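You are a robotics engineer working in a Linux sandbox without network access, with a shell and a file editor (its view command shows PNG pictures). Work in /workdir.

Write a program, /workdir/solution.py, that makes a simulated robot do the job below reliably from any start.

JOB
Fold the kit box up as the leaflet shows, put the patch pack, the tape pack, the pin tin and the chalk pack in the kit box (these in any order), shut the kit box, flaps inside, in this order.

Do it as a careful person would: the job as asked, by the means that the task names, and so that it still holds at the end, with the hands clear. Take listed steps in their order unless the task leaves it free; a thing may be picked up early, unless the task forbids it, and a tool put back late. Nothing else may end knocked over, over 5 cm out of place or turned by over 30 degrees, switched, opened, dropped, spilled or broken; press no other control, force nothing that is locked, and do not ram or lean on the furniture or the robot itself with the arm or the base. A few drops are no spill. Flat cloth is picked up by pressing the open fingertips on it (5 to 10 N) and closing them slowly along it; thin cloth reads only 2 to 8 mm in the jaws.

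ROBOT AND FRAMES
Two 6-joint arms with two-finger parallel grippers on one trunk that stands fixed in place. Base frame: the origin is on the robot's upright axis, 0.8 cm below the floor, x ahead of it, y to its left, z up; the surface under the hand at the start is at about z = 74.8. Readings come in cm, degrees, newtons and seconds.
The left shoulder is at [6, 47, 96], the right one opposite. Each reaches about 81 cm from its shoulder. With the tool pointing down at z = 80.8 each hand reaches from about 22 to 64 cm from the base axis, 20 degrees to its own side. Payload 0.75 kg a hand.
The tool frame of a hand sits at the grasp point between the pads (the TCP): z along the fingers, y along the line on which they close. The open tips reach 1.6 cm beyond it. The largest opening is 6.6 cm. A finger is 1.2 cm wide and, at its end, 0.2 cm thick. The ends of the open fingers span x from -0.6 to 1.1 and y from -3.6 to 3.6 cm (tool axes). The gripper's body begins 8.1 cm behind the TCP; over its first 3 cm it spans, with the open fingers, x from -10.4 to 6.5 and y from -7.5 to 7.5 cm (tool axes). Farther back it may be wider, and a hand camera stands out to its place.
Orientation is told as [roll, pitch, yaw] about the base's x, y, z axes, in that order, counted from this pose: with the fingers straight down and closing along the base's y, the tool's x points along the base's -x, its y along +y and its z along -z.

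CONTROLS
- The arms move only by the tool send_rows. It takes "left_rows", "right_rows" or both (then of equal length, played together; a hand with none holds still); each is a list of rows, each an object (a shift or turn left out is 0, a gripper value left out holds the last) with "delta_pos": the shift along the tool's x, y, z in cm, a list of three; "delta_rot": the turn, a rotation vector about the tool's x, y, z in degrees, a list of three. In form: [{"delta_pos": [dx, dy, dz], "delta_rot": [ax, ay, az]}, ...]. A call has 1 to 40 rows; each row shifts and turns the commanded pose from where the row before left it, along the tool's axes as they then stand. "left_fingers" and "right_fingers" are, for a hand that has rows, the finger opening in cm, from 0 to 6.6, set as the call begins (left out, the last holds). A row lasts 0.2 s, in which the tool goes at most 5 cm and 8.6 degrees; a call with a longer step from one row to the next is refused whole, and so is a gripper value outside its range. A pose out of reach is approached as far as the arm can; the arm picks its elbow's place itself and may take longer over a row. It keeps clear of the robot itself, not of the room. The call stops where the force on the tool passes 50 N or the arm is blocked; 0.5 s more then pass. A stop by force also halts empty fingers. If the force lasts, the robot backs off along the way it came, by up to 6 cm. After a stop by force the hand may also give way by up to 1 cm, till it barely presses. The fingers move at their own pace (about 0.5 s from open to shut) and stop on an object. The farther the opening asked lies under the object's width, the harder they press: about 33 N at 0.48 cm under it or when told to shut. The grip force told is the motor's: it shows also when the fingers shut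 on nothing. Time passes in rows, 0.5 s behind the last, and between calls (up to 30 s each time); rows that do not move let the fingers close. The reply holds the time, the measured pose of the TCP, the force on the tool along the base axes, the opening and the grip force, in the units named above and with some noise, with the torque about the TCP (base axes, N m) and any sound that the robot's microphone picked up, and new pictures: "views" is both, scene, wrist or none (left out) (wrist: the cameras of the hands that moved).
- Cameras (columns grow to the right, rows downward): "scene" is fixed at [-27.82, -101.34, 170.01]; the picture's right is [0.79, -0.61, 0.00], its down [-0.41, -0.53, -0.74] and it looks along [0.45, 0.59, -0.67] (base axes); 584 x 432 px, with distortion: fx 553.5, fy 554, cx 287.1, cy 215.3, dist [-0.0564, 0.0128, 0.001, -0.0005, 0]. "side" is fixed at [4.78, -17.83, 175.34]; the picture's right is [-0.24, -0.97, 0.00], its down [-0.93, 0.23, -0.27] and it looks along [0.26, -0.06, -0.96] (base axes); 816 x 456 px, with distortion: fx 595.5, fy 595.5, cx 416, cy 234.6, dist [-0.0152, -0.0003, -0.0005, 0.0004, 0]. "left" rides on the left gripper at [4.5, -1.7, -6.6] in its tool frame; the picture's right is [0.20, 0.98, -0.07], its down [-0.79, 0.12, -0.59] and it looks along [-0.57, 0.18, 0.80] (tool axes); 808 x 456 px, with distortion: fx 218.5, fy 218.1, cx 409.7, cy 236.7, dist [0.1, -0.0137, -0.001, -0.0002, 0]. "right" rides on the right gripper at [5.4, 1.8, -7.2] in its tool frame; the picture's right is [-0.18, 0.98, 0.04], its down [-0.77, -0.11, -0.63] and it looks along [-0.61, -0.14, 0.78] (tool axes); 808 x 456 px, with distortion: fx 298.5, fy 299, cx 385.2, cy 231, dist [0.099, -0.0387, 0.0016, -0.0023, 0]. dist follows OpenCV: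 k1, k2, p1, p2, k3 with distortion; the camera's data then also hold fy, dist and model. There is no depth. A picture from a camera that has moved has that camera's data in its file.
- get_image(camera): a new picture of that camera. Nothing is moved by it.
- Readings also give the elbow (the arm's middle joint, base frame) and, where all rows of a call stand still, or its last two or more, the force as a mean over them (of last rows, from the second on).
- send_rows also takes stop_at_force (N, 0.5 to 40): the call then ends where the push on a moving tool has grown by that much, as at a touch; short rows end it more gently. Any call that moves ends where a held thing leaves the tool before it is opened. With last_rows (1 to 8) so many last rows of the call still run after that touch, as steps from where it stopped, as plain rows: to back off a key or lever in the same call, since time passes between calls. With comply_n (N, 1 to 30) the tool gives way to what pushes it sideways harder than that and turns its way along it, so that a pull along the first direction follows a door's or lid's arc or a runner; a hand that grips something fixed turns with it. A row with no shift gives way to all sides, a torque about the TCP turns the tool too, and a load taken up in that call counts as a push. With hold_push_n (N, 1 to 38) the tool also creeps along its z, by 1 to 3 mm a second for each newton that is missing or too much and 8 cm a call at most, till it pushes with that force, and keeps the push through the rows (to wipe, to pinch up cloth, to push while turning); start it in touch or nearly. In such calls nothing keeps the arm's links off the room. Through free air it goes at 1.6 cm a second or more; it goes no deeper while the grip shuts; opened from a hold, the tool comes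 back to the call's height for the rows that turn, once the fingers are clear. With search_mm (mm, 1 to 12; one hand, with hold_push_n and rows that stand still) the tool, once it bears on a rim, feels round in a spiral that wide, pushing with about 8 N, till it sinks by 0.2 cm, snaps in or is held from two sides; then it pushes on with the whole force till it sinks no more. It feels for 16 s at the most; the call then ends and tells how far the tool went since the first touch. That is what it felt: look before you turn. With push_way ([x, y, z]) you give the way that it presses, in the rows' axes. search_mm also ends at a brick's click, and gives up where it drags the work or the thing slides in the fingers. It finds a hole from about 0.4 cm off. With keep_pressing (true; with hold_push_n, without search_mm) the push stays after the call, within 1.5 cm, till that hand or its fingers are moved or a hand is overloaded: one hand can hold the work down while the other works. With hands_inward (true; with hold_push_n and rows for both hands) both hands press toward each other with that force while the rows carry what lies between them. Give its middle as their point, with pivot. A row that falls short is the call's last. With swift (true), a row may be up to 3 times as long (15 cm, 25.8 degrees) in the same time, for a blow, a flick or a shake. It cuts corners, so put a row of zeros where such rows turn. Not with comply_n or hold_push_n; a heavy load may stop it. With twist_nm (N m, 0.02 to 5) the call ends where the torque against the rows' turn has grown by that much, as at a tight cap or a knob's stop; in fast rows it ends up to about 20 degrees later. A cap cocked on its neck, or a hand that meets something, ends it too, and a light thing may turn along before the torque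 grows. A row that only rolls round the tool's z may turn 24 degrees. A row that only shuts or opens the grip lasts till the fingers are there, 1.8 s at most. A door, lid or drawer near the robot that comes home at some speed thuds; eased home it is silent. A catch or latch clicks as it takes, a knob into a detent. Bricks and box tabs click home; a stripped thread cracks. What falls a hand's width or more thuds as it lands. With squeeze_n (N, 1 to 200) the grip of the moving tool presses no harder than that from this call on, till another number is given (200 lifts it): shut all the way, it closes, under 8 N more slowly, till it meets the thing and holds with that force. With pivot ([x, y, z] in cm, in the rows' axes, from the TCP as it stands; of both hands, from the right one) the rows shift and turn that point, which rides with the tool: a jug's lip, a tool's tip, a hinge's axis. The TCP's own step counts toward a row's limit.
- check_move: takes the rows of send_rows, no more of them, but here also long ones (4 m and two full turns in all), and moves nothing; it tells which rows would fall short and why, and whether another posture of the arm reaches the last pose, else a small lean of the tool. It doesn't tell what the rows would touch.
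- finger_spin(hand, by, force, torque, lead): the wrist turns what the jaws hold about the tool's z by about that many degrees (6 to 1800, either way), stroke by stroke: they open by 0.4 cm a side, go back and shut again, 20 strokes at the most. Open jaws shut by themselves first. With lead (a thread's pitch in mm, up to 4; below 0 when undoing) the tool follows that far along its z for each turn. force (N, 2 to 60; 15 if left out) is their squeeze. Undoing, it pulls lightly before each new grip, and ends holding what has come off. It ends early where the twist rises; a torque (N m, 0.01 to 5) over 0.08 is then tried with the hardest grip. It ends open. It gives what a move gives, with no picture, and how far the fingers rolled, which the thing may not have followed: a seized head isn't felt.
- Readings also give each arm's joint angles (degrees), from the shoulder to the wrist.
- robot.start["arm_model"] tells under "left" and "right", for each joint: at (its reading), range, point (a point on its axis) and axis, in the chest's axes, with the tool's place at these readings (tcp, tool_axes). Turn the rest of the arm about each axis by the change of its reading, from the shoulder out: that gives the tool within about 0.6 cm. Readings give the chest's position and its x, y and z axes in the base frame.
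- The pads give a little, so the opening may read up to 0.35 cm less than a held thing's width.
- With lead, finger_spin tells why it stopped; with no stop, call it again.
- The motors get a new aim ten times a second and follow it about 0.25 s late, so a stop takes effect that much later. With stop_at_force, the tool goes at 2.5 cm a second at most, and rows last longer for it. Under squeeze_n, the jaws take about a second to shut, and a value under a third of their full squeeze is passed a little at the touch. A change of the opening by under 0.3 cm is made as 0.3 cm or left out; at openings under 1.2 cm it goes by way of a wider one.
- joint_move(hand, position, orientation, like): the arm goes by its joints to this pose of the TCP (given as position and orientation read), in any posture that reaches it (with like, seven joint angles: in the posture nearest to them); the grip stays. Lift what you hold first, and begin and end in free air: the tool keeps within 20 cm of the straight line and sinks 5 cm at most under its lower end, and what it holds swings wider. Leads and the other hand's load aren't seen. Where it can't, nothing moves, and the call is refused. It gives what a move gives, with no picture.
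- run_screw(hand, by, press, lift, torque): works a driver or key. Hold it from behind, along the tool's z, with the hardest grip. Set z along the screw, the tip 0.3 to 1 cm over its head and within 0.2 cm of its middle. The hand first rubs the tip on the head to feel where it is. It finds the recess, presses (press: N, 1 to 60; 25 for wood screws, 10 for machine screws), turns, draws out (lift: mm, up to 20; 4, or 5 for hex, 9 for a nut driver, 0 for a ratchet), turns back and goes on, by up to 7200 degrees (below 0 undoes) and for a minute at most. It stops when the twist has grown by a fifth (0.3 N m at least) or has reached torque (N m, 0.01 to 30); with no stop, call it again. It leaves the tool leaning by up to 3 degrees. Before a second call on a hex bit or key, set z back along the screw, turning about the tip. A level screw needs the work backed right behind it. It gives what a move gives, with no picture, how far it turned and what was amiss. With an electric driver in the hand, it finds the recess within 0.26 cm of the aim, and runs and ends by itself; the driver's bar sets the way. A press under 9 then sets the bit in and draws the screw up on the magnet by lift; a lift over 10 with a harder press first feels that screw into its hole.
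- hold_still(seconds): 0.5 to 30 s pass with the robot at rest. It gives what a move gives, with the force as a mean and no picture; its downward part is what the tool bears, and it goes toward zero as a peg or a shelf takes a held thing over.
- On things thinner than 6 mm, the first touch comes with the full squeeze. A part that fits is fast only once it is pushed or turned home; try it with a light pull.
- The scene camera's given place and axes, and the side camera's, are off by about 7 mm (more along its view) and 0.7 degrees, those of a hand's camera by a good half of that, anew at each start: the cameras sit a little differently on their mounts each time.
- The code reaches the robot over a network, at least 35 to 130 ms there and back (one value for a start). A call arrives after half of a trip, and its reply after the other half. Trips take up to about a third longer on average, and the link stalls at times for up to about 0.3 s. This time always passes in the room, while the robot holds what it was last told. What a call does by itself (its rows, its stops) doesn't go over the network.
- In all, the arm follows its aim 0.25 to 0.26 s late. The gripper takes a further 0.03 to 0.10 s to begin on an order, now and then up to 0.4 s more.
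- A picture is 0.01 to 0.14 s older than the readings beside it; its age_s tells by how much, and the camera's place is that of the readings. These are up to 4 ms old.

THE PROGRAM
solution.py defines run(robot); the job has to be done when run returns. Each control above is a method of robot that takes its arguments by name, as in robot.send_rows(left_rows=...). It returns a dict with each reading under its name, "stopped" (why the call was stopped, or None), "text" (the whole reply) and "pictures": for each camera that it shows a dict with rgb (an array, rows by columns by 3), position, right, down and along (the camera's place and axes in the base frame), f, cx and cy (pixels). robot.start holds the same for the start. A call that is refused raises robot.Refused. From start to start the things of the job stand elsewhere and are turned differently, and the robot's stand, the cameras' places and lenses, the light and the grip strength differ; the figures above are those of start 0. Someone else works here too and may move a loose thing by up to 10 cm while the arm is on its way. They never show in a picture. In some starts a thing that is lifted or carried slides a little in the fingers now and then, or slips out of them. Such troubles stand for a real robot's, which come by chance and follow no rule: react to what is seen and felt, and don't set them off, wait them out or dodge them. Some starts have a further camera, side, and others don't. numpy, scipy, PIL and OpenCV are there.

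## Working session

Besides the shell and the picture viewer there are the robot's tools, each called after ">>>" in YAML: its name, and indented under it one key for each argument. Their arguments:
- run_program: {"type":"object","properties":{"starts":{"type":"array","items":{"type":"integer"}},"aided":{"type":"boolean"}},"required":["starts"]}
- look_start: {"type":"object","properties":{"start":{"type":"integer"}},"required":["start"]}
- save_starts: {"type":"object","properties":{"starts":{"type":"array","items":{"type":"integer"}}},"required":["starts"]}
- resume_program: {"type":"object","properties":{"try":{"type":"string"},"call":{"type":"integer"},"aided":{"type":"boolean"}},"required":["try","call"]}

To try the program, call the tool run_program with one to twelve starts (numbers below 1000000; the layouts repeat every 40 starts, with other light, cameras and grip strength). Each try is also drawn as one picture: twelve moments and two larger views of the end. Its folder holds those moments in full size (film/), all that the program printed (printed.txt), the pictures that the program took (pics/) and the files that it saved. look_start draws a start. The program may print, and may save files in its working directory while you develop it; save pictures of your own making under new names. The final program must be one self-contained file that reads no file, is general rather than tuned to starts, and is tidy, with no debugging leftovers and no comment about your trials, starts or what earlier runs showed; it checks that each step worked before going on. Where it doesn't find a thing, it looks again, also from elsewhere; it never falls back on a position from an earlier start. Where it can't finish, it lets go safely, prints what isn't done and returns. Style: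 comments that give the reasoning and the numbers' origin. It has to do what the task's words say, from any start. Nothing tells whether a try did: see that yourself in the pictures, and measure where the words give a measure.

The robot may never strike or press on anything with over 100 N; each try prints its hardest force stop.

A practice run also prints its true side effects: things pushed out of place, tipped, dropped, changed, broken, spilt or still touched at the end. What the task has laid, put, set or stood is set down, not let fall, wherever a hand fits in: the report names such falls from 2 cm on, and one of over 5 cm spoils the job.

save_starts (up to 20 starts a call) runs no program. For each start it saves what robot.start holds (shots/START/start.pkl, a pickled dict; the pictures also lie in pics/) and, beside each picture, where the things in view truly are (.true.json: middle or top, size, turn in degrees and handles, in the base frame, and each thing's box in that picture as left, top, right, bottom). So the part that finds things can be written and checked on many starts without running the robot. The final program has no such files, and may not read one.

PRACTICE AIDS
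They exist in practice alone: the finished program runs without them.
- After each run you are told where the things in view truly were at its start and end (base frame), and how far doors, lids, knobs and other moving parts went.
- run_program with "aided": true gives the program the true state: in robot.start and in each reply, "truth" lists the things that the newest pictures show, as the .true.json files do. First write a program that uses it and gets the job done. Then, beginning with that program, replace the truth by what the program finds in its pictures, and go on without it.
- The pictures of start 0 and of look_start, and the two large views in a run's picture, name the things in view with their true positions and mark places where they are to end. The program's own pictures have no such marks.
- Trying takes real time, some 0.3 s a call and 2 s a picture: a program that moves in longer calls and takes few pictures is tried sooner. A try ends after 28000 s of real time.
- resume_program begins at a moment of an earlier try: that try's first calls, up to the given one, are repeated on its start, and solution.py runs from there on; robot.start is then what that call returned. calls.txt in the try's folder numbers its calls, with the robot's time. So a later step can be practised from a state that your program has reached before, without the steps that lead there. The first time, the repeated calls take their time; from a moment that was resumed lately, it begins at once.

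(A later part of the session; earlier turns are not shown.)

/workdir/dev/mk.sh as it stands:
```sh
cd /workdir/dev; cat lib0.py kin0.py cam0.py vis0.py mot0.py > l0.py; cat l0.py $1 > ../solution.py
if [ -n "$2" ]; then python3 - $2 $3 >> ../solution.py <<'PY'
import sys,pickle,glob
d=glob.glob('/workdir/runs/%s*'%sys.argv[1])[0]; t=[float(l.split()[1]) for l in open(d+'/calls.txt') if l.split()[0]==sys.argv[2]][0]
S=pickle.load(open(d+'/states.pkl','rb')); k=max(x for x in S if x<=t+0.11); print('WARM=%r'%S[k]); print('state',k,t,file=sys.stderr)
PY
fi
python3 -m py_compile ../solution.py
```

>>> resume_program:
  try: "070_start125"
  call: 635
  aided: true

```text
start 125: the program ran to its end; ended at 1433 s after 51 calls; force stops 1, the hardest at 59 N; side effects: none; picture: runs/072_start125/film.png
truly, at the start (base frame, cm): kit box middle [42.7, -12.5, 75.1], turned 160.0 degrees; patch pack middle [47.2, 18.7, 75.9], turned 76.0 degrees; kit box inside top [42.6, -12.6, 75.3], turned 160.0 degrees; tape pack middle [53.5, 31.0, 75.8], turned -157.0 degrees; pin tin middle [38.8, 21.2, 76.0], turned -86.0 degrees; chalk pack middle [37.7, 10.1, 75.8], turned 64.0 degrees; side wall middle [38.3, 38.9, 81.2], turned -66.0 degrees; kit box right side middle [32.0, -8.6, 75.1], turned to -0.0 degrees (shut 90.0, open 0.0); kit box right back ear middle [28.4, -18.7, 75.1], turned to 0.0 degrees (shut 90.0, open 0.0); side wall middle [35.8, 44.4, 81.2], turned -66.0 degrees; kit box right front ear middle [35.7, 1.5, 75.1], turned to -0.0 degrees (shut 90.0, open 0.0); slotted block middle [37.0, 41.7, 76.2], turned -66.0 degrees; kit box inner wall middle [48.4, 3.3, 75.1], turned to -0.0 degrees (shut 90.0, open 0.0); kit box back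 wall middle [39.0, -22.6, 75.1], turned to -0.0 degrees (shut 90.0, open 0.0); kit box wall top middle [47.4, 0.5, 75.1], turned to -0.0 degrees (shut 90.0, open 0.0); kit box right lid wing middle [25.8, -29.2, 75.1], turned to 0.0 degrees (shut 90.0, open 0.0)
truly, at the end (base frame, cm): kit box middle [43.1, -0.2, 75.1], turned 172.0 degrees; patch pack middle [48.1, 22.8, 75.9], turned -120.0 degrees; kit box inside top [43.1, -0.4, 75.3], turned 172.0 degrees; tape pack middle [53.5, 31.0, 75.8], turned -157.0 degrees; pin tin middle [38.8, 21.2, 76.0], turned -86.0 degrees; chalk pack middle [28.0, 18.9, 75.8], turned -30.0 degrees; kit box right lid wing middle [30.0, -20.0, 75.1], turned to 0.3 degrees (shut 90.0, open 0.0); kit box lid middle [40.2, -21.1, 75.1], turned to 0.0 degrees (shut 90.0, open 0.0); kit box lid flap middle [38.8, -30.9, 75.1], turned to 0.1 degrees (shut 90.0, open 0.0); kit box right back ear middle [36.4, -7.0, 77.8], turned to 93.0 degrees (shut 90.0, open 0.0); kit box back wall middle [41.6, -10.9, 75.1], turned to -0.1 degrees (shut 90.0, open 0.0); kit box left lid wing middle [50.3, -22.9, 75.1], turned to 0.4 degrees (shut 90.0, open 0.0); kit box left back ear middle [47.7, -8.5, 77.8], turned to 94.2 degrees (shut 90.0, open 0.0); kit box right side middle [34.5, 1.0, 77.8], turned to 89.7 degrees (shut 90.0, open 0.0); side wall middle [35.8, 44.4, 81.2], turned -66.0 degrees; side wall middle [38.3, 38.9, 81.2], turned -66.0 degrees
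truly, parts that move: kit box right side turns from 90 (shut) to 0 (open) degrees: -0 at the start, -0 to 137.1 on the way, 89.7 at the end; kit box right back ear turns from 90 (shut) to 0 (open) degrees: 0 at the start, -5.1 to 156.5 on the way, 93 at the end; kit box right front ear turns from 90 (shut) to 0 (open) degrees: -0 at the start, -5.1 to 166.6 on the way, 89.6 at the end; kit box inner wall turns from 90 (shut) to 0 (open) degrees: -0 at the start, -0 to 129.4 on the way, 86.5 at the end; kit box back wall turns from 90 (shut) to 0 (open) degrees: -0 at the start, -0.6 to 0.2 on the way, -0.1 at the end; kit box wall top turns from 90 (shut) to 0 (open) degrees: -0 at the start, -0.2 to 94 on the way, 92.7 at the end; kit box right lid wing turns from 90 (shut) to 0 (open) degrees: 0 at the start, 0 to 9.8 on the way, 0.3 at the end; kit box lid flap turns from 90 (shut) to 0 (open) degrees: 0 at the start, 0 to 0.1 on the way, 0.1 at the end
p t1406.8 phi -0.7 th 0.2 w6.50/0 F[ 4 32] M-1.05 z0.18
t-1.2 t1407.8 phi -1.0 th 0.2 w6.53/0 F[ 3 35] M-1.02 z0.13
t-1.8 t1408.8 phi -1.8 th 0.2 w6.53/0 F[ 2 34] M-1.02 z0.08
t-2.4 t1409.7 phi -2.4 th 0.2 w6.53/0 F[ 2 36] M-0.32 z0.07
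t-3.0 t1410.5 phi -2.6 th 0.2 w6.55/0 F[-1 38] M1.34 z0.09
t-3.6 t1411.3 phi -3.2 th 0.2 w6.58/0 F[ 1 37] M1.42 z0.12
t-4.2 t1412.2 phi -3.7 th 0.2 w6.58/0 F[ 1 40] M1.51 z0.14
t-5.0 t1413.0 phi -4.5 th 0.2 w6.58/0 F[ 1 34] M1.30 z0.19
t-4.2 t1413.9 phi -4.3 th 0.2 w6.53/0 F[ 1 24] M0.76 z0.20
t-3.6 t1414.8 phi -3.8 th 0.2 w6.53/0 F[ 1 27] M0.74 z0.17
t-3.0 t1415.6 phi -3.4 th 0.2 w6.53/0 F[ 0 28] M0.80 z0.15
t-2.4 t1416.5 phi -2.6 th 0.2 w6.53/0 F[ 2 28] M0.09 z0.08
t-1.8 t1417.3 phi -2.4 th 0.2 w6.60/1 F[ 2 27] M-1.01 z0.07
t-1.2 t1418.2 phi -1.8 th 0.2 w6.58/0 F[ 1 30] M-1.03 z0.11
lean t1419.0 phi -1.6 th 0.2 w6.50/0 F[ 8 30] M-0.93 z0.11
sq t1425.7 phi -1.6 th 0.2 w6.27/13 F[ 8 34] M-1.01 z0.14
  m t1426.5 phi -0.4 th 1.9 w6.27/13 F[10 32] M-0.96 z0.20
  m t1427.4 phi 2.2 th 5.5 w6.24/13 F[ 9 32] M-1.05 z0.35
  m t1428.2 phi 5.2 th 9.8 w6.24/12 F[ 9 35] M-1.15 z0.50
  m t1429.9 phi 7.3 th 0.3 w3.38/0 F[-1 27] M-0.48 z0.46
end t1432.4 phi 8.7 th 0.3 w4.06/0 F[ 1 -3] M-0.07 z8.58
sim 1432 real 46
```

```bash
cd /workdir && wc -l src/*.py && cat src/mk.sh && cat /tmp/l.py && cat dev/lab1.py | head -60
```

```text
   388 src/p1.py
   142 src/p2.py
   100 src/p3.py
   306 src/p4.py
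   149 src/p5.py
   447 src/p6.py
   142 src/p7.py
   202 src/p8.py
   254 src/p9.py
  2130 total
# usage: sh src/mk.sh [hook.py ...]
cd /workdir; cat src/p1.py src/p2.py src/p3.py src/p4.py src/p5.py src/p6.py src/p7.py src/p8.py src/p9.py "$@" > solution.py; python3 -m py_compile solution.py
def LAB(job, self, hand, flip):
    self = [s for s in STEPS if s.name.endswith('near wing')][0]
    (part,), st = job.planner.options[self].best(job.box.place); hand, flip = part.hand, part.choice
    drive, inset = job.drive, 6.2 - self.width
    S = lambda tag: show(job, hand, self.panel, tag)
    job.press(hand, self.pose(flip, inset, -0.5, OPEN), OPEN, 33); S('p')
    for t0 in (-1.2, -1.8, -2.4, -3, -3.6, -4.2, -5, -4.2, -3.6, -3, -2.4, -1.8, -1.2):
        drive.keep_push(hand, 33)
        job.move(hand, self.pose(flip, inset, t0, OPEN)); S('t%.1f' % t0)
    try:
        drive.arms[hand].force -= job.box.pose()[1] @ self.out * 7
        drive.move(hand); S('lean')
        drive.move(hand, fingers=0, squeeze_n=14, still=5); S('sq')
        for tilt in range(0, 22, 3):
            job.move(hand, self.pose(flip, inset, tilt, drive.opening(hand))); S('  m')
            drive.keep_push(hand, 39)
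            if drive.opening(hand) < 3.9: break
    except Setback as e: _print(e)

# lever lab
def T(job, panel):
    r = job.drive.robot.get_image(camera='side' if 'side' in LOG['cams'] else 'scene')
    tr = {t['name']: t for t in r.get('truth') or []}
    if 'kit box ' + TN[panel] not in tr:
        r = job.drive.robot.get_image(camera='right'); tr = {t['name']: t for t in r.get('truth') or []}
    return tr.get('kit box ' + TN[panel], {}).get('now')
def show(job, hand, panel, tag):
    d = job.drive; B = job.box.pose()[1]; st = [s for s in STEPS if getattr(s, 'panel', '') == panel][0]
    p, a = d.at(hand); M = np.array(d.reply[hand + '_moment']) @ B @ np.cross(st.out, UP)
    [_print(l[:200]) for l in d.reply['text'].split('\n') if 'short' in l or 'reach' in l]
    _print('%s t%.1f phi %.1f th %s w%.2f/%d F%s M%.2f z%.2f' % (tag, d.reply['t'], np.degrees(np.arcsin((a[:, 2] @ B) @ st.out)), T(job, panel), d.opening(hand), d.reply[hand + '_gripper_force'], np.round([np.array(d.reply[hand + '_wrist_force']) @ B @ st.out, d.push(hand)]).astype(int), M, job.box.to_box(p)[2]))
def lab_run(self):
    self.survey()
    step = self.left_to_do[0]
    if np.ptp([self.box.place, self.planner.places(self.left_to_do)[0]], axis=0).any(): self.make_ready(step)
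    (part,), _ = self.planner.options[step].best(self.box.place)
    try: LAB(self, step, part.hand, part.choice)
    except Setback as e: _print(e)
    self.let_go(); show(self, part.hand, step.panel, 'end')
    raise GeneratorExit('lab')
_job_run = lab_run
```

```bash
cd /workdir && cat src/p6.py
```

```text
# ---------------------------------------------------------------- the folding steps
# All poses in this part are in the box frame.

# One hand's share in a step: the poses that it goes through, and what they were made from.
Part = namedtuple("Part", "hand choice poses opening")


def bent(out, degrees):
    """The direction of a panel that lay towards `out` and is bent up by so many degrees."""
    return out * cos(degrees) + UP * sin(degrees)


def slanted(tilt, roll):
    """Tool axes with the fingers tilted towards +Y; at roll 0 they close along X."""
    return turn(EX, tilt) @ turn(UP, roll) @ frame(-UP, EX)


def on_panel(angles, name, point):
    """Where a point, given on the flat blank, is when that panel is folded."""
    origin, axes = panel_poses(angles)[name]
    return origin + axes @ point


def holding_down(hand, y, tilts):
    """The ways for a shut hand to pin the flat card; a tilted fingertip stands on its corner."""
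    axes = [slanted(tilt, roll) for tilt, roll in product(tilts, (0, 90, 180, 270))]
    return [Part(hand, None, [(EY * y + UP * (CARD + 0.5 * abs(a[2, 0])), a)], 0) for a in axes]


class Step:
    """A step of the leaflet.

    `peak` holds the angles to which it bends its creases, `result` those that they
    spring back to, `least` those that the next steps can do with, and `scans` all
    that a look afterwards has to reckon with.
    """
    name, peak, result, least, scans = "", {}, {}, {}, []
    rounds = 1           # how often it has to be done when all goes well
    slant = 0            # how far off plumb the look afterwards has to be
    drift = 0            # how far along Y the step before drags the box, which then has to stay there
    may_unfold = False   # whether card may spring up between the jaws as they let go

    def roles(self, angles):
        """For each hand that is needed, the parts that it could play."""
        raise NotImplementedError

    def shortfall(self, scene):
        return max(least - scene.box.angles[name] for name, least in self.least.items())


class Crease(Step):
    """One finger pins the card inside the crease while the other draws the panel's edge over it.

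    The jaws span little more than the panel, so this takes several rounds: the
    steeper the panel stands, the farther inside the first finger can be set.
    """
    rounds = 3

    def __init__(self, panel, middle, peak, least):
        self.name, self.panel = f"folding up the {panel}", panel
        self.peak, self.result, self.least = {panel: peak}, {panel: 0.6 * peak}, {panel: least}
        self.scans = [{panel: range(0, 112, 3)}]
        _, self.out, at, self.width, _ = PANELS[panel]
        self.crease = self.out * at + EY * middle

    def pose(self, flip, inset, tilt, opening):
        across = bent(self.out, tilt)
        pinned = self.crease - self.out * inset + UP * 0.25
        return pinned + across * opening / 2, frame(-bent(self.out, tilt + 90), flip * across)

    def roles(self, angles):
        first = 6.2 - self.width
        stages = (first, 0, OPEN), (first, 30, OPEN), (first, 50, OPEN), (3.2, 0, OPEN), (3.2, 45, 2.5)
        return [[Part(hand, flip, [self.pose(flip, *stage) for stage in stages], OPEN)
                 for hand, flip in product(HANDS, (1, -1))]]

    def run(self, job, part):
        start = job.box.angles[self.panel]
        if start < 17:
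            self.lever(job, part.hand, part.choice)
        else:
            self.draw_over(job, part.hand, part.choice, start)

    def lever(self, job, hand, flip):
        """Nothing gets under a flat panel: squeeze against its edge and tip the hand.

        The outer finger starts 4 mm beyond the edge and 1 mm over the table, so that all
        of the push is on the inner one. A new crease yields at about 7 N on the edge,
        which takes some 18 N of grip with poor pads. The inner finger bears that only if
        the arm pushes hard and leans inwards. The squeeze is eased as the hand tips,
        since the push then shuts the jaws too.
        """
        drive, inset = job.drive, 6.2 - self.width
        job.press(hand, self.pose(flip, inset, -1.4, OPEN), OPEN, 33)
        drive.arms[hand].force -= job.box.pose()[1] @ self.out * 7
        drive.move(hand)
        drive.move(hand, fingers=0, squeeze_n=14, still=5)
        for tilt in range(0, 46, 3):
            squeeze = float(np.interp(tilt, (15, 40), (14, 7)))
            job.move(hand, self.pose(flip, inset, tilt, drive.opening(hand)), squeeze_n=squeeze)
            if drive.opening(hand) < self.width - 0.6:
                raise Setback("the panel's edge slipped off the finger")
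            drive.keep_push(hand, 39)
        drive.wait(5)
        for opening in (drive.opening(hand) + 0.4, OPEN):   # opening drives the lower finger into the table
            drive.arms[hand].force *= 0.5
            job.move(hand, self.pose(flip, inset, 45, opening), fingers=opening, still=2)
        job.move(hand, *[self.pose(flip, inset, tilt, OPEN) for tilt in range(40, -1, -5)])

    def strokes(self, start, inset):
        """Tilts and openings at which the panel's edge stays on one spot of the outer pad."""
        on_pad, strokes = self.width * sin(start) - 0.1, [(0, inset + self.width * cos(start))]
        for angle in np.linspace(start, self.peak[self.panel], 9)[1:]:
            edge = self.out * inset + bent(self.out, angle) * self.width
            rolling = np.degrees(np.arctan2(edge[2], edge @ self.out) - np.arcsin(min(on_pad / norm(edge), 1)))
            if rolling > 48 and angle < 103:   # the hand can tip no farther, and the edge would jam
                break
            tilt = min(max(rolling, angle - 85, strokes[-1][0]), strokes[-1][0] + 12, 45)
            strokes.append((tilt, max(edge @ bent(self.out, tilt), inset * sin(angle) / sin(angle - tilt))))
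        return strokes

    def draw_over(self, job, hand, flip, start):
        inset = min(6.1 - self.width * cos(start), 4.3)
        strokes = self.strokes(start, inset)
        job.press(hand, self.pose(flip, inset, 0, OPEN), OPEN, 26)
        for tilt, opening in strokes:   # the jaws only push when asked for less than is between them
            job.drive.keep_push(hand, 26)
            job.move(hand, self.pose(flip, inset, tilt, opening - 0.2), fingers=opening - 0.4, squeeze_n=9, degrees=3)
        job.drive.wait(8)
        for tilt, opening in strokes[:1:-1]:   # ease it back, or it would fling the blank about
            job.drive.keep_push(hand, 12)
            job.move(hand, self.pose(flip, inset, tilt, opening), fingers=opening)


class Ear(Step):
    """The outer finger sweeps an ear round its upright crease while the other hand pins the blank.

    It pushes low down and with its flat inner face: pushed at the top, the side wall
    would lean in and jam the ear on the floor.
    """
    OPENING = 4.5

    def __init__(self, side, end):
        self.panel, self.wall = f"{side} {end} ear", f"{side} side"
        self.name = f"turning in the {self.panel}"
        self.peak, self.result = {self.panel: 160}, {self.wall: 83, self.panel: 93}
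        self.least = {self.wall: 72, self.panel: 86}
        self.scans = [{self.wall: range(35, 96, 3), self.panel: range(0, 112, 3)}]
        self.x, self.y = (1 if side == "far" else -1), (1 if end == "front" else -1)

    def pose(self, axes, angle):
        """The fingertip 4.2 cm out along the ear, half a finger behind it and 7 mm over the floor."""
        angles = {**dict.fromkeys(PANELS, 0), self.wall: 80, self.panel: angle}
        foot = on_panel(angles, self.panel, (9.2 * self.x, 12 * self.y, -0.5))
        return foot * (1, 1, 0) + UP - EX * self.x * self.OPENING / 2, axes

    def righting(self, axes, leaning_at):
        """Come down outside the side wall's top edge, well clear of the ear, and push the wall upright."""
        outside = 9.7 + WALL * cos(leaning_at)
        return [(np.array([self.x * (x - self.OPENING / 2), 1 + 3 * self.y, z]), axes)
                for x, z in ((outside, 7.5), (outside, 3.5 * sin(leaning_at)), (8.7, 3.5))]

    def roles(self, angles):
        if self.y > 0:
            holds, hand, tilts = holding_down("right", -7, (15, 30, 40)), "left", (-4, -15)
        else:
            holds, hand, tilts = holding_down("left", 7, (-15, -30, -40)), "right", (12, 28)
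        pushes = []
        for axes in (slanted(tilt, roll) for tilt, roll in product(tilts, (0, 180))):
            sweep = [self.pose(axes, angle) for angle in (-30, 45, 100, 160)]
            pushes.append(Part(hand, axes, sweep + self.righting(axes, 65), self.OPENING))
        return [holds, pushes]

    def stand_wall_up(self, job, push, leaning_at):
        path = self.righting(push.choice, leaning_at)
        job.move(push.hand, *path, step=1.2)
        job.drive.wait(8)
        job.move(push.hand, *path[::-1])

    def run(self, job, hold, push):
        def arc(start, end):
            return [self.pose(push.choice, angle) for angle in np.linspace(start, end, 14)]

        job.press(hold.hand, hold.poses[0], 0, 24)
        sweep, back = arc(min(job.box.angles[self.panel], 85) - 30, self.peak[self.panel]), arc(150, 70)
        job.approach(push.hand, sweep[0], self.OPENING)
        if job.box.angles[self.wall] < 74:
            self.stand_wall_up(job, push, job.box.angles[self.wall] - 5)
        job.move(push.hand, shifted(sweep[0], UP * 6.5), *sweep, step=1)
        job.drive.wait(9)
        job.move(push.hand, *back, shifted(back[-1], UP * 6.5))
        self.stand_wall_up(job, push, 65)   # the ear has pushed it out that far


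class LiftFront(Step):
    """Lift the front wall by the standing inner wall, so that a finger will fit under it."""
    name = "lifting the front wall"
    peak, result, least = {"front": 62}, {"front": 33}, {"front": 20}
    scans = [{"front": range(0, 61, 4), "inner": range(40, 91, 5)}]

    @staticmethod
    def pose(flip, front):
        upright = 78 + 0.4 * front   # the soft inner crease gives, so the hand need not turn fully
        root = EY * 8.16 + UP * CARD / 2 + bent(EY, front) * 5.98
        return root + bent(EY, upright) * 1.5, frame(-bent(EY, upright), flip * EY)

    def roles(self, angles):
        return [holding_down("right", -3.5, (28, 38)),
                [Part("left", flip, [self.pose(flip, a) for a in (0, 62)], 3) for flip in (1, -1)]]

    def run(self, job, hold, lift):
        job.press("right", hold.poses[0], 0, 22)
        arc = [self.pose(lift.choice, a) for a in np.linspace(job.box.angles["front"], self.peak["front"], 12)]
        job.approach("left", arc[0], 4.5)
        job.pinch("left", arc[0], 12)
        job.move("left", *arc)
        job.drive.wait(8)
        job.move("left", *[self.pose(lift.choice, a) for a in (55, 48, 41, 34)])
        job.drive.move("left", fingers=4.5, still=2)


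class RollFront(Step):
    """Roll the front wall over the ears, and press it down till its tabs click into the floor.

    The left hand's jaws are a fork: the outer finger stands the wall up and backs it,
    the inner one draws the inner wall over and down. The right hand pins the blank
    meanwhile, and then presses on the fold that the fork holds together.
    """
    name, may_unfold = "locking the front wall", True
    result = peak = dict.fromkeys(
        ("front", "rim", "inner", "far side", "near side", "far front ear", "near front ear"), 90)
    scans = [{"front": range(20, 91, 5), "rim": (0, 20, 40, 60, 85), "inner": (65, 80, 95)},
             {"far side": range(70, 91, 4)}, {"near side": range(70, 91, 4)}]
    # Height of the outer fingertip, tilt and opening. The jaws narrow while they are still
    # high, so that the inner fingertip lands on the inner wall's face and not on its edge.
    OVER = ((5.2, 48, 4.2), (3.8, 45, 4.6), (3.6, 30, 4.2), (3.4, 22, 4.0), (3.2, 15, 3.7),
            (3.0, 5, 3.4), (2.5, 0, 2.8), (1.7, 0, 2.4), (1.7, 0, 1.6), (1.7, 0, 0.8))

    @staticmethod
    def fork(flip, y, z, tilt, opening):
        return np.array([3, y, z]) - bent(EY, -tilt) * opening / 2, frame(-bent(EY, 90 - tilt), flip * EY)

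    def roles(self, angles):
        stages = (16, 1, 40, OPEN), (8.1, 5.2, 48, OPEN), (8.5, 2.5, 0, 2.8)
        on_fold = [(np.array([-7, 7.75, 5.85]), turn(EY, -lean) @ slanted(tilt, roll))
                   for (tilt, lean), roll in product(((15, 28), (30, 15), (28, 28)), (0, 180))]
        return [[hold._replace(poses=hold.poses + [pose])
                 for pose, hold in product(on_fold, holding_down("right", -3.5, [33]))],
                [Part("left", flip, [self.fork(flip, *stage) for stage in stages], 4) for flip in (1, -1)]]

    def shortfall(self, scene):
        return max(80 - scene.box.angles["front"], 3 * (not scene.box.clicked))

    def run(self, job, hold, roll):
        job.press("right", hold.poses[0], 0, 22)
        if job.box.angles["front"] < 80:
            self.stand_up(job, roll.choice)
            self.roll_over(job, roll.choice, self.OVER)
        else:
            job.approach("left", roll.poses[-1], 2.8)
            self.roll_over(job, roll.choice, self.OVER[-4:])
        job.box.angles.update(self.result)
        job.drive.rise("right", 9)
        self.press_home(job, hold.poses[1], roll.choice)

    def stand_up(self, job, flip):
        front = np.clip(job.box.angles["front"], 30, 70)
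        round_the_rim = [(front, 9.2, 25), (front - 8, 8.4, 30), (front - 23, 6.5, 35)]
        rising = np.linspace((front - 20, 4.2, 35), (92, 5, 48), 6)
        path = [self.fork(flip, 8.31 + radius * cos(angle), CARD / 2 + radius * sin(angle), tilt, OPEN)
                for angle, radius, tilt in [*round_the_rim, *rising]]
        job.approach("left", path[0], OPEN, height=3)
        job.move("left", *path, step=0.7, squeeze_n=200)
        job.drive.settle("left", most=2)
        job.drive.move("left")
        job.drive.wait(5)

    def roll_over(self, job, flip, stages):
        drive = job.drive
        for z, tilt, opening in stages:
            job.move("left", self.fork(flip, 8.3, z, tilt, opening), fingers=opening, step=0.4, degrees=3, still=2)
            for _ in range(3 if opening < 3 else 9):   # it creeps over the ears' top edges
                if drive.at("left")[0][2] - drive.aim("left")[0][2] < 0.65:
                    break
                drive.wait(5)
            if drive.opening("left") > opening + 0.9:
                raise Setback("the inner wall stands crosswise in the jaws")

    def press_home(self, job, on_fold, flip):
        """Only the fold's inner 5 mm give leverage, and the fork has drawn the box along: look first.

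        The fork's grip would hold the inner wall up, so it bears down too. The robot stops at 50 N.
        """
        drive, clicks = job.drive, job.drive.clicks
        refit([job.approach("right", on_fold, 0)], job.box)
        for across in (0, -0.25, 0.25):
            drive.press("right", job.box.to_world(shifted(on_fold, EY * across)), 15)
            for push, fork_push in ((22, 0), (28, 0), (33, 0), (37, 8), (39, 16), (40, 23), (41, 29), (41, 33)):
                if drive.at("right")[0][2] > job.box.table + WALL - 0.6:   # or else it has slid off
                    drive.keep_push("right", push)
                drive.keep_push("left", fork_push)
                drive.move_both({hand: [drive.aim(hand)] for hand in HANDS}, still=2)
                drive.wait(2)
            drive.arms["left"].force = np.zeros(3)
            drive.move("left", drive.at("left"))
            drive.move("left", fingers=1.6, still=2)
            drive.wait(5)
            job.box.clicked |= drive.clicks > clicks
            drive.rise("right", 3)
            if drive.clicks > clicks:
                return
            self.roll_over(job, flip, self.OVER[-2:])


def on_lid(back, total, along, inside, x=0.0):
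    """A point so far along the lid and off its inner face; total = back wall's angle + lid's."""
    crease = np.array([x, -8.16, CARD / 2]) + bent(-EY, back) * WALL
    return crease + bent(-EY, total) * along + bent(-EY, total + 90) * inside


class RaiseLid(Step):
    """Stand the back wall and the lid up by a wing, then break in the lid's crease."""
    name = "raising the back wall and the lid"
    peak, result = {"back": 90, "lid": 20}, {"back": 44, "lid": 27}
    scans = [{"back": range(0, 70, 6), "lid": np.arange(-12, 60, 1.5)}]

    @staticmethod
    def pose(choice, back, total, out=3.3):
        """The hand turns with the lid till it leans `most` degrees; then the wing turns between the pads."""
        side, flip, most = choice
        along = bent(-EY, total)
        across = side * EX * cos(68) + bent(-EY, total + 90) * sin(68)
        slant = min(55, most - total)
        axes = frame(-along * cos(slant) - across * sin(slant), flip * np.cross(along, across))
        return on_lid(back, total, 12.1, 0, side * 8.2) + across * out + axes[:, 2], axes

    def roles(self, angles):
        return [holding_down("left", 1.5, (-30, -38)),
                [Part("right", choice, [self.pose(choice, *at) for at in ((0, 0), (35, 52), (90, 110), (50, 112))], 3)
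                 for choice in product((1, -1), (1, -1), (110, 98))]]

    def shortfall(self, scene):
        return 52 - scene.box.lid_angles()[1]

    def run(self, job, hold, lift):
        job.press("left", hold.poses[0], 0, 20)
        start = job.box.lid_angles()
        job.approach("right", self.pose(lift.choice, *start), 4, height=6)
        job.pinch("right", self.pose(lift.choice, *start), 8)
        for goal, seconds in (((10, 28), 0.5), ((92, 109), 9), ((50, 112), 8), ((45, 74), 0.5)):
            job.move("right", *[self.pose(lift.choice, *at) for at in np.linspace(start, goal, 8)], step=1)
            job.drive.wait(seconds)
            start = goal
        job.drive.move("right", fingers=3, still=2)
        job.move("right", self.pose(lift.choice, *start, out=8))


class WingsIn(Step):
    """Both hands squeeze the wings in and lower the lid till the side walls hold them.

    The wings pass the back ears only if the back wall stands upright. So the hands drag
    the box 6 cm forwards by its lid, and the table's friction pulls that wall up.
    """
    name = "bringing the lid's wings inside"
    result = {"back": 86, "lid": 58, "far wing": 86, "near wing": 86}
    peak = result
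    scans = [{"back": range(24, 91, 6), "lid": np.arange(6, 92, 1.5)},
             {"tuck": range(0, 112, 4)}, {"far wing": range(40, 92, 4)}, {"near wing": range(40, 92, 4)}]

    @staticmethod
    def pose(side, choice, back, total, x, inside, drag=0):
        tilt, flip = choice
        axes = frame(turn(EX, side * tilt) @ bent(-side * EX, -62), flip * np.array([side, 0.15, 0]))
        return on_lid(back, total, 10.5, inside, side * x) + EY * drag, axes

    def roles(self, angles):
        stages = (42, 68, 14, 0), (42, 68, 7.8, 2.2), (90, 158, 7.8, 2.2, 6), (90, 158, 12, 2.2, 6)
        return [[Part(hand, (side, choice), [self.pose(side, choice, *stage) for stage in stages], 0)
                 for choice in product((20, 0), (1, -1))] for hand, side in (("right", 1), ("left", -1))]

    def shortfall(self, scene):
        return max((72, 125) - scene.box.lid_angles())

    def run(self, job, *parts):
        def move(*stages):
            job.drive.move_both({part.hand: [job.box.to_world(self.pose(*part.choice, *stage)) for stage in stages]
                                 for part in parts}, step=0.5)

        back, total = job.box.lid_angles()
        for part in parts:
            job.approach(part.hand, self.pose(*part.choice, back, total, 14, 0), 0, height=2)
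        move((back, total, 12, 1.9), (back, total, 10, 1.9))
        for part in parts:
            job.drive.arms[part.hand].force = job.box.pose()[1] @ EX * -2.5 * part.choice[0]
        move((back, total, 7.8, 2.2))
        move(*[(back, total, 7.8, 2.2, drag) for back, total, drag in (
            (60, 92, 0), (75, 110, 1), (85, 122, 2), (90, 131, 3), (90, 139, 4), (90, 148, 5), (90, 158, 6))])
        job.drive.wait(8)
        for part in parts:
            job.drive.arms[part.hand].force = np.zeros(3)
        move((90, 158, 12, 2.2, 6))
        job.box.place = job.box.place + job.box.pose()[1] @ EY * 6


class Shut(Step):
    """Lower the lid while the left hand steers the tuck flap past the front wall, and press it home."""
    name, slant, drift = "shutting the lid", 55, 6
    result = peak = {"back": 89, "lid": 91}
    scans = WingsIn.scans[:1]

    @staticmethod
    def on_top(axes, total):
        return on_lid(90, total, 9, -0.2), axes

    @staticmethod
    def on_tuck(axes, total, tuck):
        """Half a finger's thickness makes 12 degrees at the middle of the flap."""
        return on_lid(90, total, 15.35 + 2.45 * cos(tuck - 12), 2.45 * sin(tuck - 12)), axes

    def roles(self, angles):
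        tops = [slanted(tilt, roll) for tilt, roll in product((20, 35), (0, 70, 110, 180, 250, 290))]
        return [[Part("right", axes, [self.on_top(axes, total) for total in (130, 182)], 0) for axes in tops],
                [Part("left", axes, [self.on_tuck(axes, 157, 50), self.on_tuck(axes, 168, 108)], 3)
                 for axes in (slanted(-55, 180), slanted(-55, 0))]]

    def shortfall(self, scene):
        return 175 - scene.box.lid_angles()[1]

    def run(self, job, top, tuck):
        drive, start = job.drive, min(job.box.lid_angles()[1] - 8, 157)
        job.approach("right", self.on_top(top.choice, start), 0, height=4)
        job.move("right", *[self.on_top(top.choice, total) for total in np.linspace(start, 157, 4)], step=0.5)
        if job.box.lid_angles()[1] < 168:   # from 163 degrees on, the flap's edge is below the wall's top
            job.box.angles.update(back=90, lid=67)
            job.approach("left", self.on_tuck(tuck.choice, 157, 50), 3, height=4)
            job.move("left", *[self.on_tuck(tuck.choice, 157, angle) for angle in (50, 80, 108)], step=0.5)
            drive.move_both({"left": [job.box.to_world(self.on_tuck(tuck.choice, 168, 108))],
                             "right": [job.box.to_world(self.on_top(top.choice, 168))]}, step=0.4)
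            if drive.at("right")[0][2] - drive.aim("right")[0][2] > 0.5:
                raise Setback("the tuck flap stands on the front wall")
            job.move("left", shifted(self.on_tuck(tuck.choice, 168, 108), EY * 7 + UP * 6))
        job.move("right", *[self.on_top(top.choice, total) for total in (168, 174, 180, 184)], step=0.3)
        drive.keep_push("right", 10)
        drive.move("right")
        drive.wait(12)
```

```bash
cd /workdir && cat src/p1.py
```

```text
"""Fold the kit box, pack the four things and shut the lid with its flaps inside.

Lengths are in cm, angles in degrees (joint vectors in radians), forces in N.
A pose is (point, axes); a hand's point lies midway between its fingertips.

The box frame has its origin on the table under the middle of the floor panel,
Y towards the front wall and X towards the side wall that is farther from the robot.

Three properties of the card shape every step:
  * A crease keeps about 0.6 of the largest angle it was held at, so a panel that
    has to stand upright is bent to about 150 degrees first.
  * Card edges stick on the fingers (friction about 1.3), so a finger follows the
    arc of the panel that it moves and is never meant to slide on it.
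  * The blank slides under a fraction of a newton, so a finger always holds it down.
"""
from collections import namedtuple
from functools import cached_property
from itertools import combinations, product

import cv2
import numpy as np
from scipy import ndimage
from scipy.spatial import cKDTree
from scipy.spatial.distance import cdist
from scipy.spatial.transform import Rotation

HANDS = ("left", "right")
EX, EY, UP = np.eye(3)
OPEN = 6.6


class Setback(Exception):
    """A step did not go as it should; it can be tried again after a new look."""


# ---------------------------------------------------------------- geometry

def cos(degrees):
    return np.cos(np.radians(degrees))


def sin(degrees):
    return np.sin(np.radians(degrees))


def norm(v):
    return np.linalg.norm(v, axis=-1)


def unit(v):
    v = np.asarray(v, float)
    return v / (norm(v)[..., None] + 1e-12)


def other(hand):
    return HANDS[hand == "left"]


def about(index, radians):
    """Rotation matrices about the x, y or z axis (index 0, 1, 2), for any array of angles."""
    i, j = (index + 1) % 3, (index + 2) % 3
    R = np.zeros(np.shape(radians) + (3, 3))
    R[..., index, index] = 1
    R[..., i, i] = R[..., j, j] = np.cos(radians)
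    R[..., j, i] = np.sin(radians)
    R[..., i, j] = -R[..., j, i]
    return R


def turn(axis, degrees):
    return cv2.Rodrigues(np.radians(degrees) * np.asarray(axis, float))[0]


def frame(z, y):
    """Tool axes with the fingers along z, closing as nearly as possible along y."""
    z = unit(z)
    y = unit(y - z * np.dot(y, z))
    return np.column_stack([np.cross(y, z), y, z])


def turn_between(a, b):
    """Rotation vector from pose a to pose b, in a's axes and in degrees."""
    return np.degrees(Rotation.from_matrix(a[1].T @ b[1]).as_rotvec())


def blend(a, b, t):
    return a[0] + (b[0] - a[0]) * t, a[1] @ turn(turn_between(a, b), t)


def steps_between(a, b, shift, degrees):
    return max(1, int(np.ceil(max(norm(b[0] - a[0]) / shift, norm(turn_between(a, b)) / degrees))))


def shifted(pose, by):
    return pose[0] + by, pose[1]


def wrapped(degrees, period=360):
    return (degrees + period / 2) % period - period / 2


# ---------------------------------------------------------------- the arms

# Link geometry, as robot.start["arm_model"] gives it.
SHOULDER = {"left": np.array([6.0, 47.0, 96.0]), "right": np.array([6.0, -47.0, 96.0])}
UPPER_ARM, FOREARM, WRIST_TO_TIP, TCP_TO_TIP = 30.585, 30.0, 21.63, 1.65
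UPPER_ARM_CRANK = np.radians(11.23)
FLANGE = np.array([[0, 0, 1.0], [0, 1, 0], [-1, 0, 0]])
POINTING_DOWN = np.diag([-1.0, 1.0, -1.0])
READING_SIGN = {"left": np.array([-1, 1, 1, -1, 1, -1]), "right": np.ones(6)}

# Working range of the joints: a little inside their limits, the hand 20 cm or more from its shoulder,
# and the wrist bent by 12 degrees or more, since its two rolls swing wildly when it is straight.
JOINT_LOW = np.array([-100, -95, 5, -110, 12, -172])
JOINT_HIGH = np.array([100, 68, 152, 110, 123, 172])

# How far each joint trails its command, identified from commanded against read angles:
# degrees per N m of outer load, degrees per N m of own weight, and the friction band.
JOINT_GIVE = np.array([0.8, 0.15, 0.12, 0.85, 0.32, 3.5])
JOINT_SAG = np.array([0, -0.152, -0.114, -0.75, -0.3, 0])
JOINT_BAND = np.array([0.1, 0.166, 0.38, 0.18, 0.23, 0.2])
JOINT_BAND_PER_LOAD = np.array([0, 0.094, 0, 0, 0, 0])

# Spheres (x, y, z, radius; tool axes, from the fingertips) that cover the gripper's body:
# finger rail, bracket on the -x side, camera on the +x side, motor and wrist.
BODY = np.array([
    (0, 5.5, -11.5, 2.2), (0, -5.5, -11.5, 2.2), (0, 2.2, -12, 2.7), (0, -2.2, -12, 2.7),
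    (-8.7, 0, -13.3, 2.9), (-5, 0, -14, 2.3), (5, 1.4, -8.8, 1.5), (5, -1.4, -8.8, 1.5),
    (3, 0, -11.5, 2.0), (0, 0, -16.5, 3.2), (0, 0, -21.6, 3.6)])


def hand_spheres(opening):
    """BODY followed by spheres along the two tapered fingers."""
    fingers = [(0, side * (opening / 2 + out), z, radius) for side in (1, -1)
               for out, z, radius in ((0.9, -8, 1.9), (0.7, -5, 1.7), (0.3, -2, 0.9))]
    return np.vstack([BODY, fingers])


def carried_by(pose, points):
    """Points given in the axes of a pose (or of an array of poses), in the outer frame."""
    return pose[0][..., None, :] + points[..., :3] @ np.swapaxes(pose[1], -1, -2)


def chain(hand, q):
    """The hand's pose, and a point on each joint's axis with that axis."""
    waist = about(2, q[0])
    elbow = SHOULDER[hand] + (waist @ about(1, q[1] + UPPER_ARM_CRANK))[:, 2] * UPPER_ARM
    forearm = waist @ about(1, q[1] + q[2] - np.pi / 2)
    wrist = elbow + forearm[:, 0] * FOREARM
    rolled = forearm @ about(0, q[3])
    axes = rolled @ about(1, q[4]) @ about(0, q[5]) @ FLANGE
    points = np.array([SHOULDER[hand], SHOULDER[hand], elbow, wrist, wrist, wrist])
    lines = np.array([UP, waist[:, 1], waist[:, 1], forearm[:, 0], rolled[:, 1], axes[:, 2]])
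    return (wrist + axes[:, 2] * WRIST_TO_TIP, axes), points, lines


def forward(hand, q):
    return chain(hand, q)[0]


def inverse(hand, pose):
    """Joint angles for a pose (or an array of poses), and the room left in cm.

    The room is negative out of reach; 4 degrees to a joint's limit count as 1 cm.
    """
    point, axes = pose
    wrist = point - axes[..., 2] * WRIST_TO_TIP - SHOULDER[hand]
    out, span = norm(wrist[..., :2]), norm(wrist)
    waist = np.arctan2(wrist[..., 1], wrist[..., 0])
    corner = (UPPER_ARM ** 2 + span ** 2 - FOREARM ** 2) / (2 * UPPER_ARM * span)
    lean = np.arctan2(out, wrist[..., 2]) - np.arccos(np.clip(corner, -1, 1))
    dip = np.arctan2(UPPER_ARM * np.cos(lean) - wrist[..., 2], out - UPPER_ARM * np.sin(lean))
    M = about(1, -dip) @ about(2, -waist) @ axes @ FLANGE.T
    shoulder = lean - UPPER_ARM_CRANK
    q = np.stack([waist, shoulder, dip - shoulder + np.pi / 2,
                  np.arctan2(M[..., 1, 0], -M[..., 2, 0]), np.arccos(np.clip(M[..., 0, 0], -1, 1)),
                  np.arctan2(M[..., 0, 1], M[..., 0, 2])], axis=-1)
    to_limits = np.minimum(np.degrees(q) - JOINT_LOW, JOINT_HIGH - np.degrees(q)).min(axis=-1)
    return q, np.minimum(to_limits / 4, UPPER_ARM + FOREARM - 0.6 - span)


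def weight_torques(pose, points, lines):
    """Torque (N m) of the arm's own weight about each joint, from three lumped masses."""
    lumps = ((1, 0.8, 0.3 * points[1] + 0.7 * points[2]),
             (2, 0.75, 0.4 * points[2] + 0.6 * points[3]),
             (5, 0.75, points[3] + pose[1] @ [-1, 0, 8]))
    torques = np.zeros(6)
    for last, mass, centre in lumps:
        torques[:last + 1] += force_torques(centre, -UP * mass * 9.81, points, lines)[:last + 1]
    return torques


def force_torques(at, force, points, lines):
    return np.sum(np.cross((at - points) / 100, force) * lines, axis=1)


def read_pose(reply, hand):
    axes = Rotation.from_euler("xyz", reply[hand + "_orientation"], degrees=True).as_matrix()
    axes = axes @ POINTING_DOWN
    return reply[hand + "_position"] + axes[:, 2] * TCP_TO_TIP, axes


def tool_centre(pose):
    return shifted(pose, -pose[1][:, 2] * TCP_TO_TIP)


class Arm:
    """One arm's calibration, and the command that makes its soft joints end up at their aim."""

    def __init__(self, hand, reply):
        self.hand = hand
        self.offset = np.zeros(6)            # true joint angles minus read ones
        self.mount = camera_mount(reply, hand)
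        self.mat_colours = []                # the mat as this arm's camera has shown it so far
        self.sent = read_pose(reply, hand)   # the pose that the robot was last told
        self.q = inverse(hand, self.sent)[0]  # the joint readings aimed at
        self.way = np.zeros(6)               # direction in which each joint last moved
        self.trim = np.zeros(6)              # degrees added after a look at the readings
        self.force = np.zeros(3)             # force that the fingertips are to exert
        self.shut = False                    # whether the fingers were last told to shut

    def pose(self):
        return forward(self.hand, self.q + self.offset)

    def solve(self, pose):
        q, room = inverse(self.hand, pose)
        if room < -0.5:
            raise Setback(f"a pose is out of the {self.hand} hand's reach")
        return q - self.offset

    def command_for(self, q):
        """Aim at q and return the pose to send: q plus sag, friction band and load."""
        change = np.degrees(q - self.q)
        self.q = q
        if not self.force[2]:   # on the table, a jump across the band would change the push by 15 N
            self.way = np.clip(self.way + change / 0.1, -1, 1)
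        self.trim *= np.exp(-np.abs(change).max() / 15)
        pose, points, lines = chain(self.hand, q)
        weight = weight_torques(pose, points, lines)
        lag = (JOINT_SAG * weight + self.way * (JOINT_BAND + JOINT_BAND_PER_LOAD * np.abs(weight))
               + JOINT_GIVE * force_torques(pose[0], self.force, points, lines) + self.trim)
        return forward(self.hand, q + np.radians(lag))


class Drive:
    """Moves both hands through true poses, and keeps the latest readings."""

    def __init__(self, robot):
        self.robot = robot
        self.reply = robot.start
        self.arms = {hand: Arm(hand, robot.start) for hand in HANDS}
        self.clicks = 0

    def aim(self, hand):
        return self.arms[hand].pose()

    def joints(self, hand):
        return inverse(hand, read_pose(self.reply, hand))[0]

    def at(self, hand):
        return forward(hand, self.joints(hand) + self.arms[hand].offset)

    def opening(self, hand):
        return self.reply[hand + "_opening"]

    def push(self, hand):
        return self.reply[hand + "_wrist_force"][2]

    def take(self, reply):
        self.reply = reply
        self.clicks += sum(line.count("click") for line in reply["text"].split("\n")
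                           if line.startswith("heard"))

    def wait(self, seconds):
        self.take(self.robot.hold_still(seconds=seconds))

    def play(self, tracks, **options):
        """Run joint tracks of equal length, cut into rows of legal size and calls of 40."""
        rows = {hand: [] for hand in tracks}
        for hand, arm in self.arms.items():
            arm.shut = options.get(hand + "_fingers", not arm.shut) == 0
        for qs in zip(*tracks.values()):
            legs = {hand: (self.arms[hand].sent, self.arms[hand].command_for(q))
                    for hand, q in zip(tracks, qs)}
            count = max(steps_between(a, b, 4.5, 8.4) for a, b in legs.values())
            for hand, (a, b) in legs.items():
                poses = [tool_centre(blend(a, b, i / count)) for i in range(count + 1)]
                rows[hand] += [{"delta_pos": (p[1].T @ (n[0] - p[0])).tolist(),
                                "delta_rot": turn_between(p, n).tolist()}
                               for p, n in zip(poses, poses[1:])]
                self.arms[hand].sent = b
        for first in range(0, max(map(len, rows.values())), 40):
            part = {hand + "_rows": rows[hand][first:first + 40] for hand in tracks}
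            self.take(self.robot.send_rows(**part, **options))
            if self.reply["stopped"]:
                return self.after_stop(tracks, options)
            if "out of reach" in self.reply["text"]:   # the robot has dropped the rows that were left
                for hand in tracks:
                    self.start_from_readings(hand)
                    self.resend(hand)
                raise Setback("a move fell short")

    def after_stop(self, tracks, options):
        """The robot takes card between half-open jaws for a held thing; then the move just goes on."""
        aims = {hand: (arm.q, arm.force) for hand, arm in self.arms.items()}
        for hand in HANDS:
            self.start_from_readings(hand)
        why = self.reply["stopped"]
        if "left the tool" not in why or any(self.arms[hand].shut for hand in HANDS if hand + " hand" in why):
            raise Setback(f"the move was {why}")
        leader = next(iter(tracks))
        left = len(tracks[leader]) - norm(tracks[leader] - self.joints(leader)).argmin()
        for hand, (_, force) in aims.items():
            self.arms[hand].force = force
        self.play({hand: tracks.get(hand, [aims[hand][0]] * left)[-left:] for hand in HANDS}, **options)

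    def start_from_readings(self, hand):
        """After a stop the robot holds the pose that it has got to."""
        arm = self.arms[hand]
        arm.force, arm.way, arm.trim = np.zeros(3), np.zeros(6), np.zeros(6)
        arm.q = self.joints(hand)
        arm.sent = arm.command_for(arm.q)

    def move_both(self, paths, step=2.5, degrees=6.5, still=0, **options):
        """Go straight through lists of poses, at most step cm and so many degrees a row."""
        paths = {hand: [self.aim(hand)] + path for hand, path in paths.items()}
        tracks = {hand: [] for hand in paths}
        for legs in zip(*(zip(path, path[1:]) for path in paths.values())):
            count = max(steps_between(a, b, step, degrees) for a, b in legs)
            for hand, (a, b) in zip(paths, legs):
                tracks[hand] += [self.arms[hand].solve(blend(a, b, (i + 1) / count))
                                 for i in range(count)]
        self.play({hand: track + track[-1:] * still for hand, track in tracks.items()}, **options)

    def move(self, hand, *poses, fingers=None, **options):
        if fingers is not None:
            options[hand + "_fingers"] = float(np.clip(fingers, 0, OPEN))
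        self.move_both({hand: list(poses) or [self.aim(hand)]}, **options)

    def rise(self, hand, height, **options):
        """Take the load off the fingertips, then go straight up as far as the arm reaches."""
        self.arms[hand].force = np.zeros(3)
        poses = [shifted(self.aim(hand), UP * h) for h in np.linspace(0, height, 5)]
        self.move(hand, *[p for p in poses if inverse(hand, p)[1] > -0.5], step=4, **options)

    def settle(self, hand, most=1.2):
        """Read what the lag model has missed, so that the next move makes up for it."""
        arm = self.arms[hand]
        miss = norm(self.at(hand)[0] - arm.pose()[0])
        if miss > most:
            raise Setback(f"the {hand} hand is held {miss:.1f} cm off its aim")
        arm.trim += 0.7 * np.degrees(arm.q - self.joints(hand))

    def keep_push(self, hand, newtons):
        """Correct the downward push of the next move by what the last reading lacks."""
        force = self.arms[hand].force
        force[2] = np.clip(force[2] - 0.7 * (newtons - self.push(hand)), -2 * newtons, 0)

    def press(self, hand, pose, newtons):
        """From just above a surface: line up, touch down and bear on it."""
        self.move(hand, shifted(pose, UP * 0.7))
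        self.settle(hand)
        self.move(hand, pose, step=0.35)
        self.arms[hand].force = -UP * 0.7 * newtons
        for _ in range(4):
            self.move(hand)
            if self.push(hand) > 0.85 * newtons:
                return
            self.keep_push(hand, newtons)
        if self.push(hand) < 0.5 * newtons:
            raise Setback(f"the {hand} hand found nothing to press on")

    def resend(self, hand):
        """Rows are relative, so tell the robot the absolute pose again whenever it is safe."""
        arm = self.arms[hand]
        point, axes = tool_centre(arm.sent)
        angles = Rotation.from_matrix(axes @ POINTING_DOWN).as_euler("xyz", degrees=True)
        posture = np.insert(np.degrees(arm.q) * READING_SIGN[hand], 2, 0)
        try:
            self.take(self.robot.joint_move(
                hand=hand, position=point.tolist(), orientation=angles.tolist(), like=posture.tolist()))
        except self.robot.Refused:
            pass
        if norm(self.at(hand)[0] - arm.pose()[0]) > 2.5:
            self.start_from_readings(hand)
            raise Setback(f"the {hand} hand did not get where it was sent")
```

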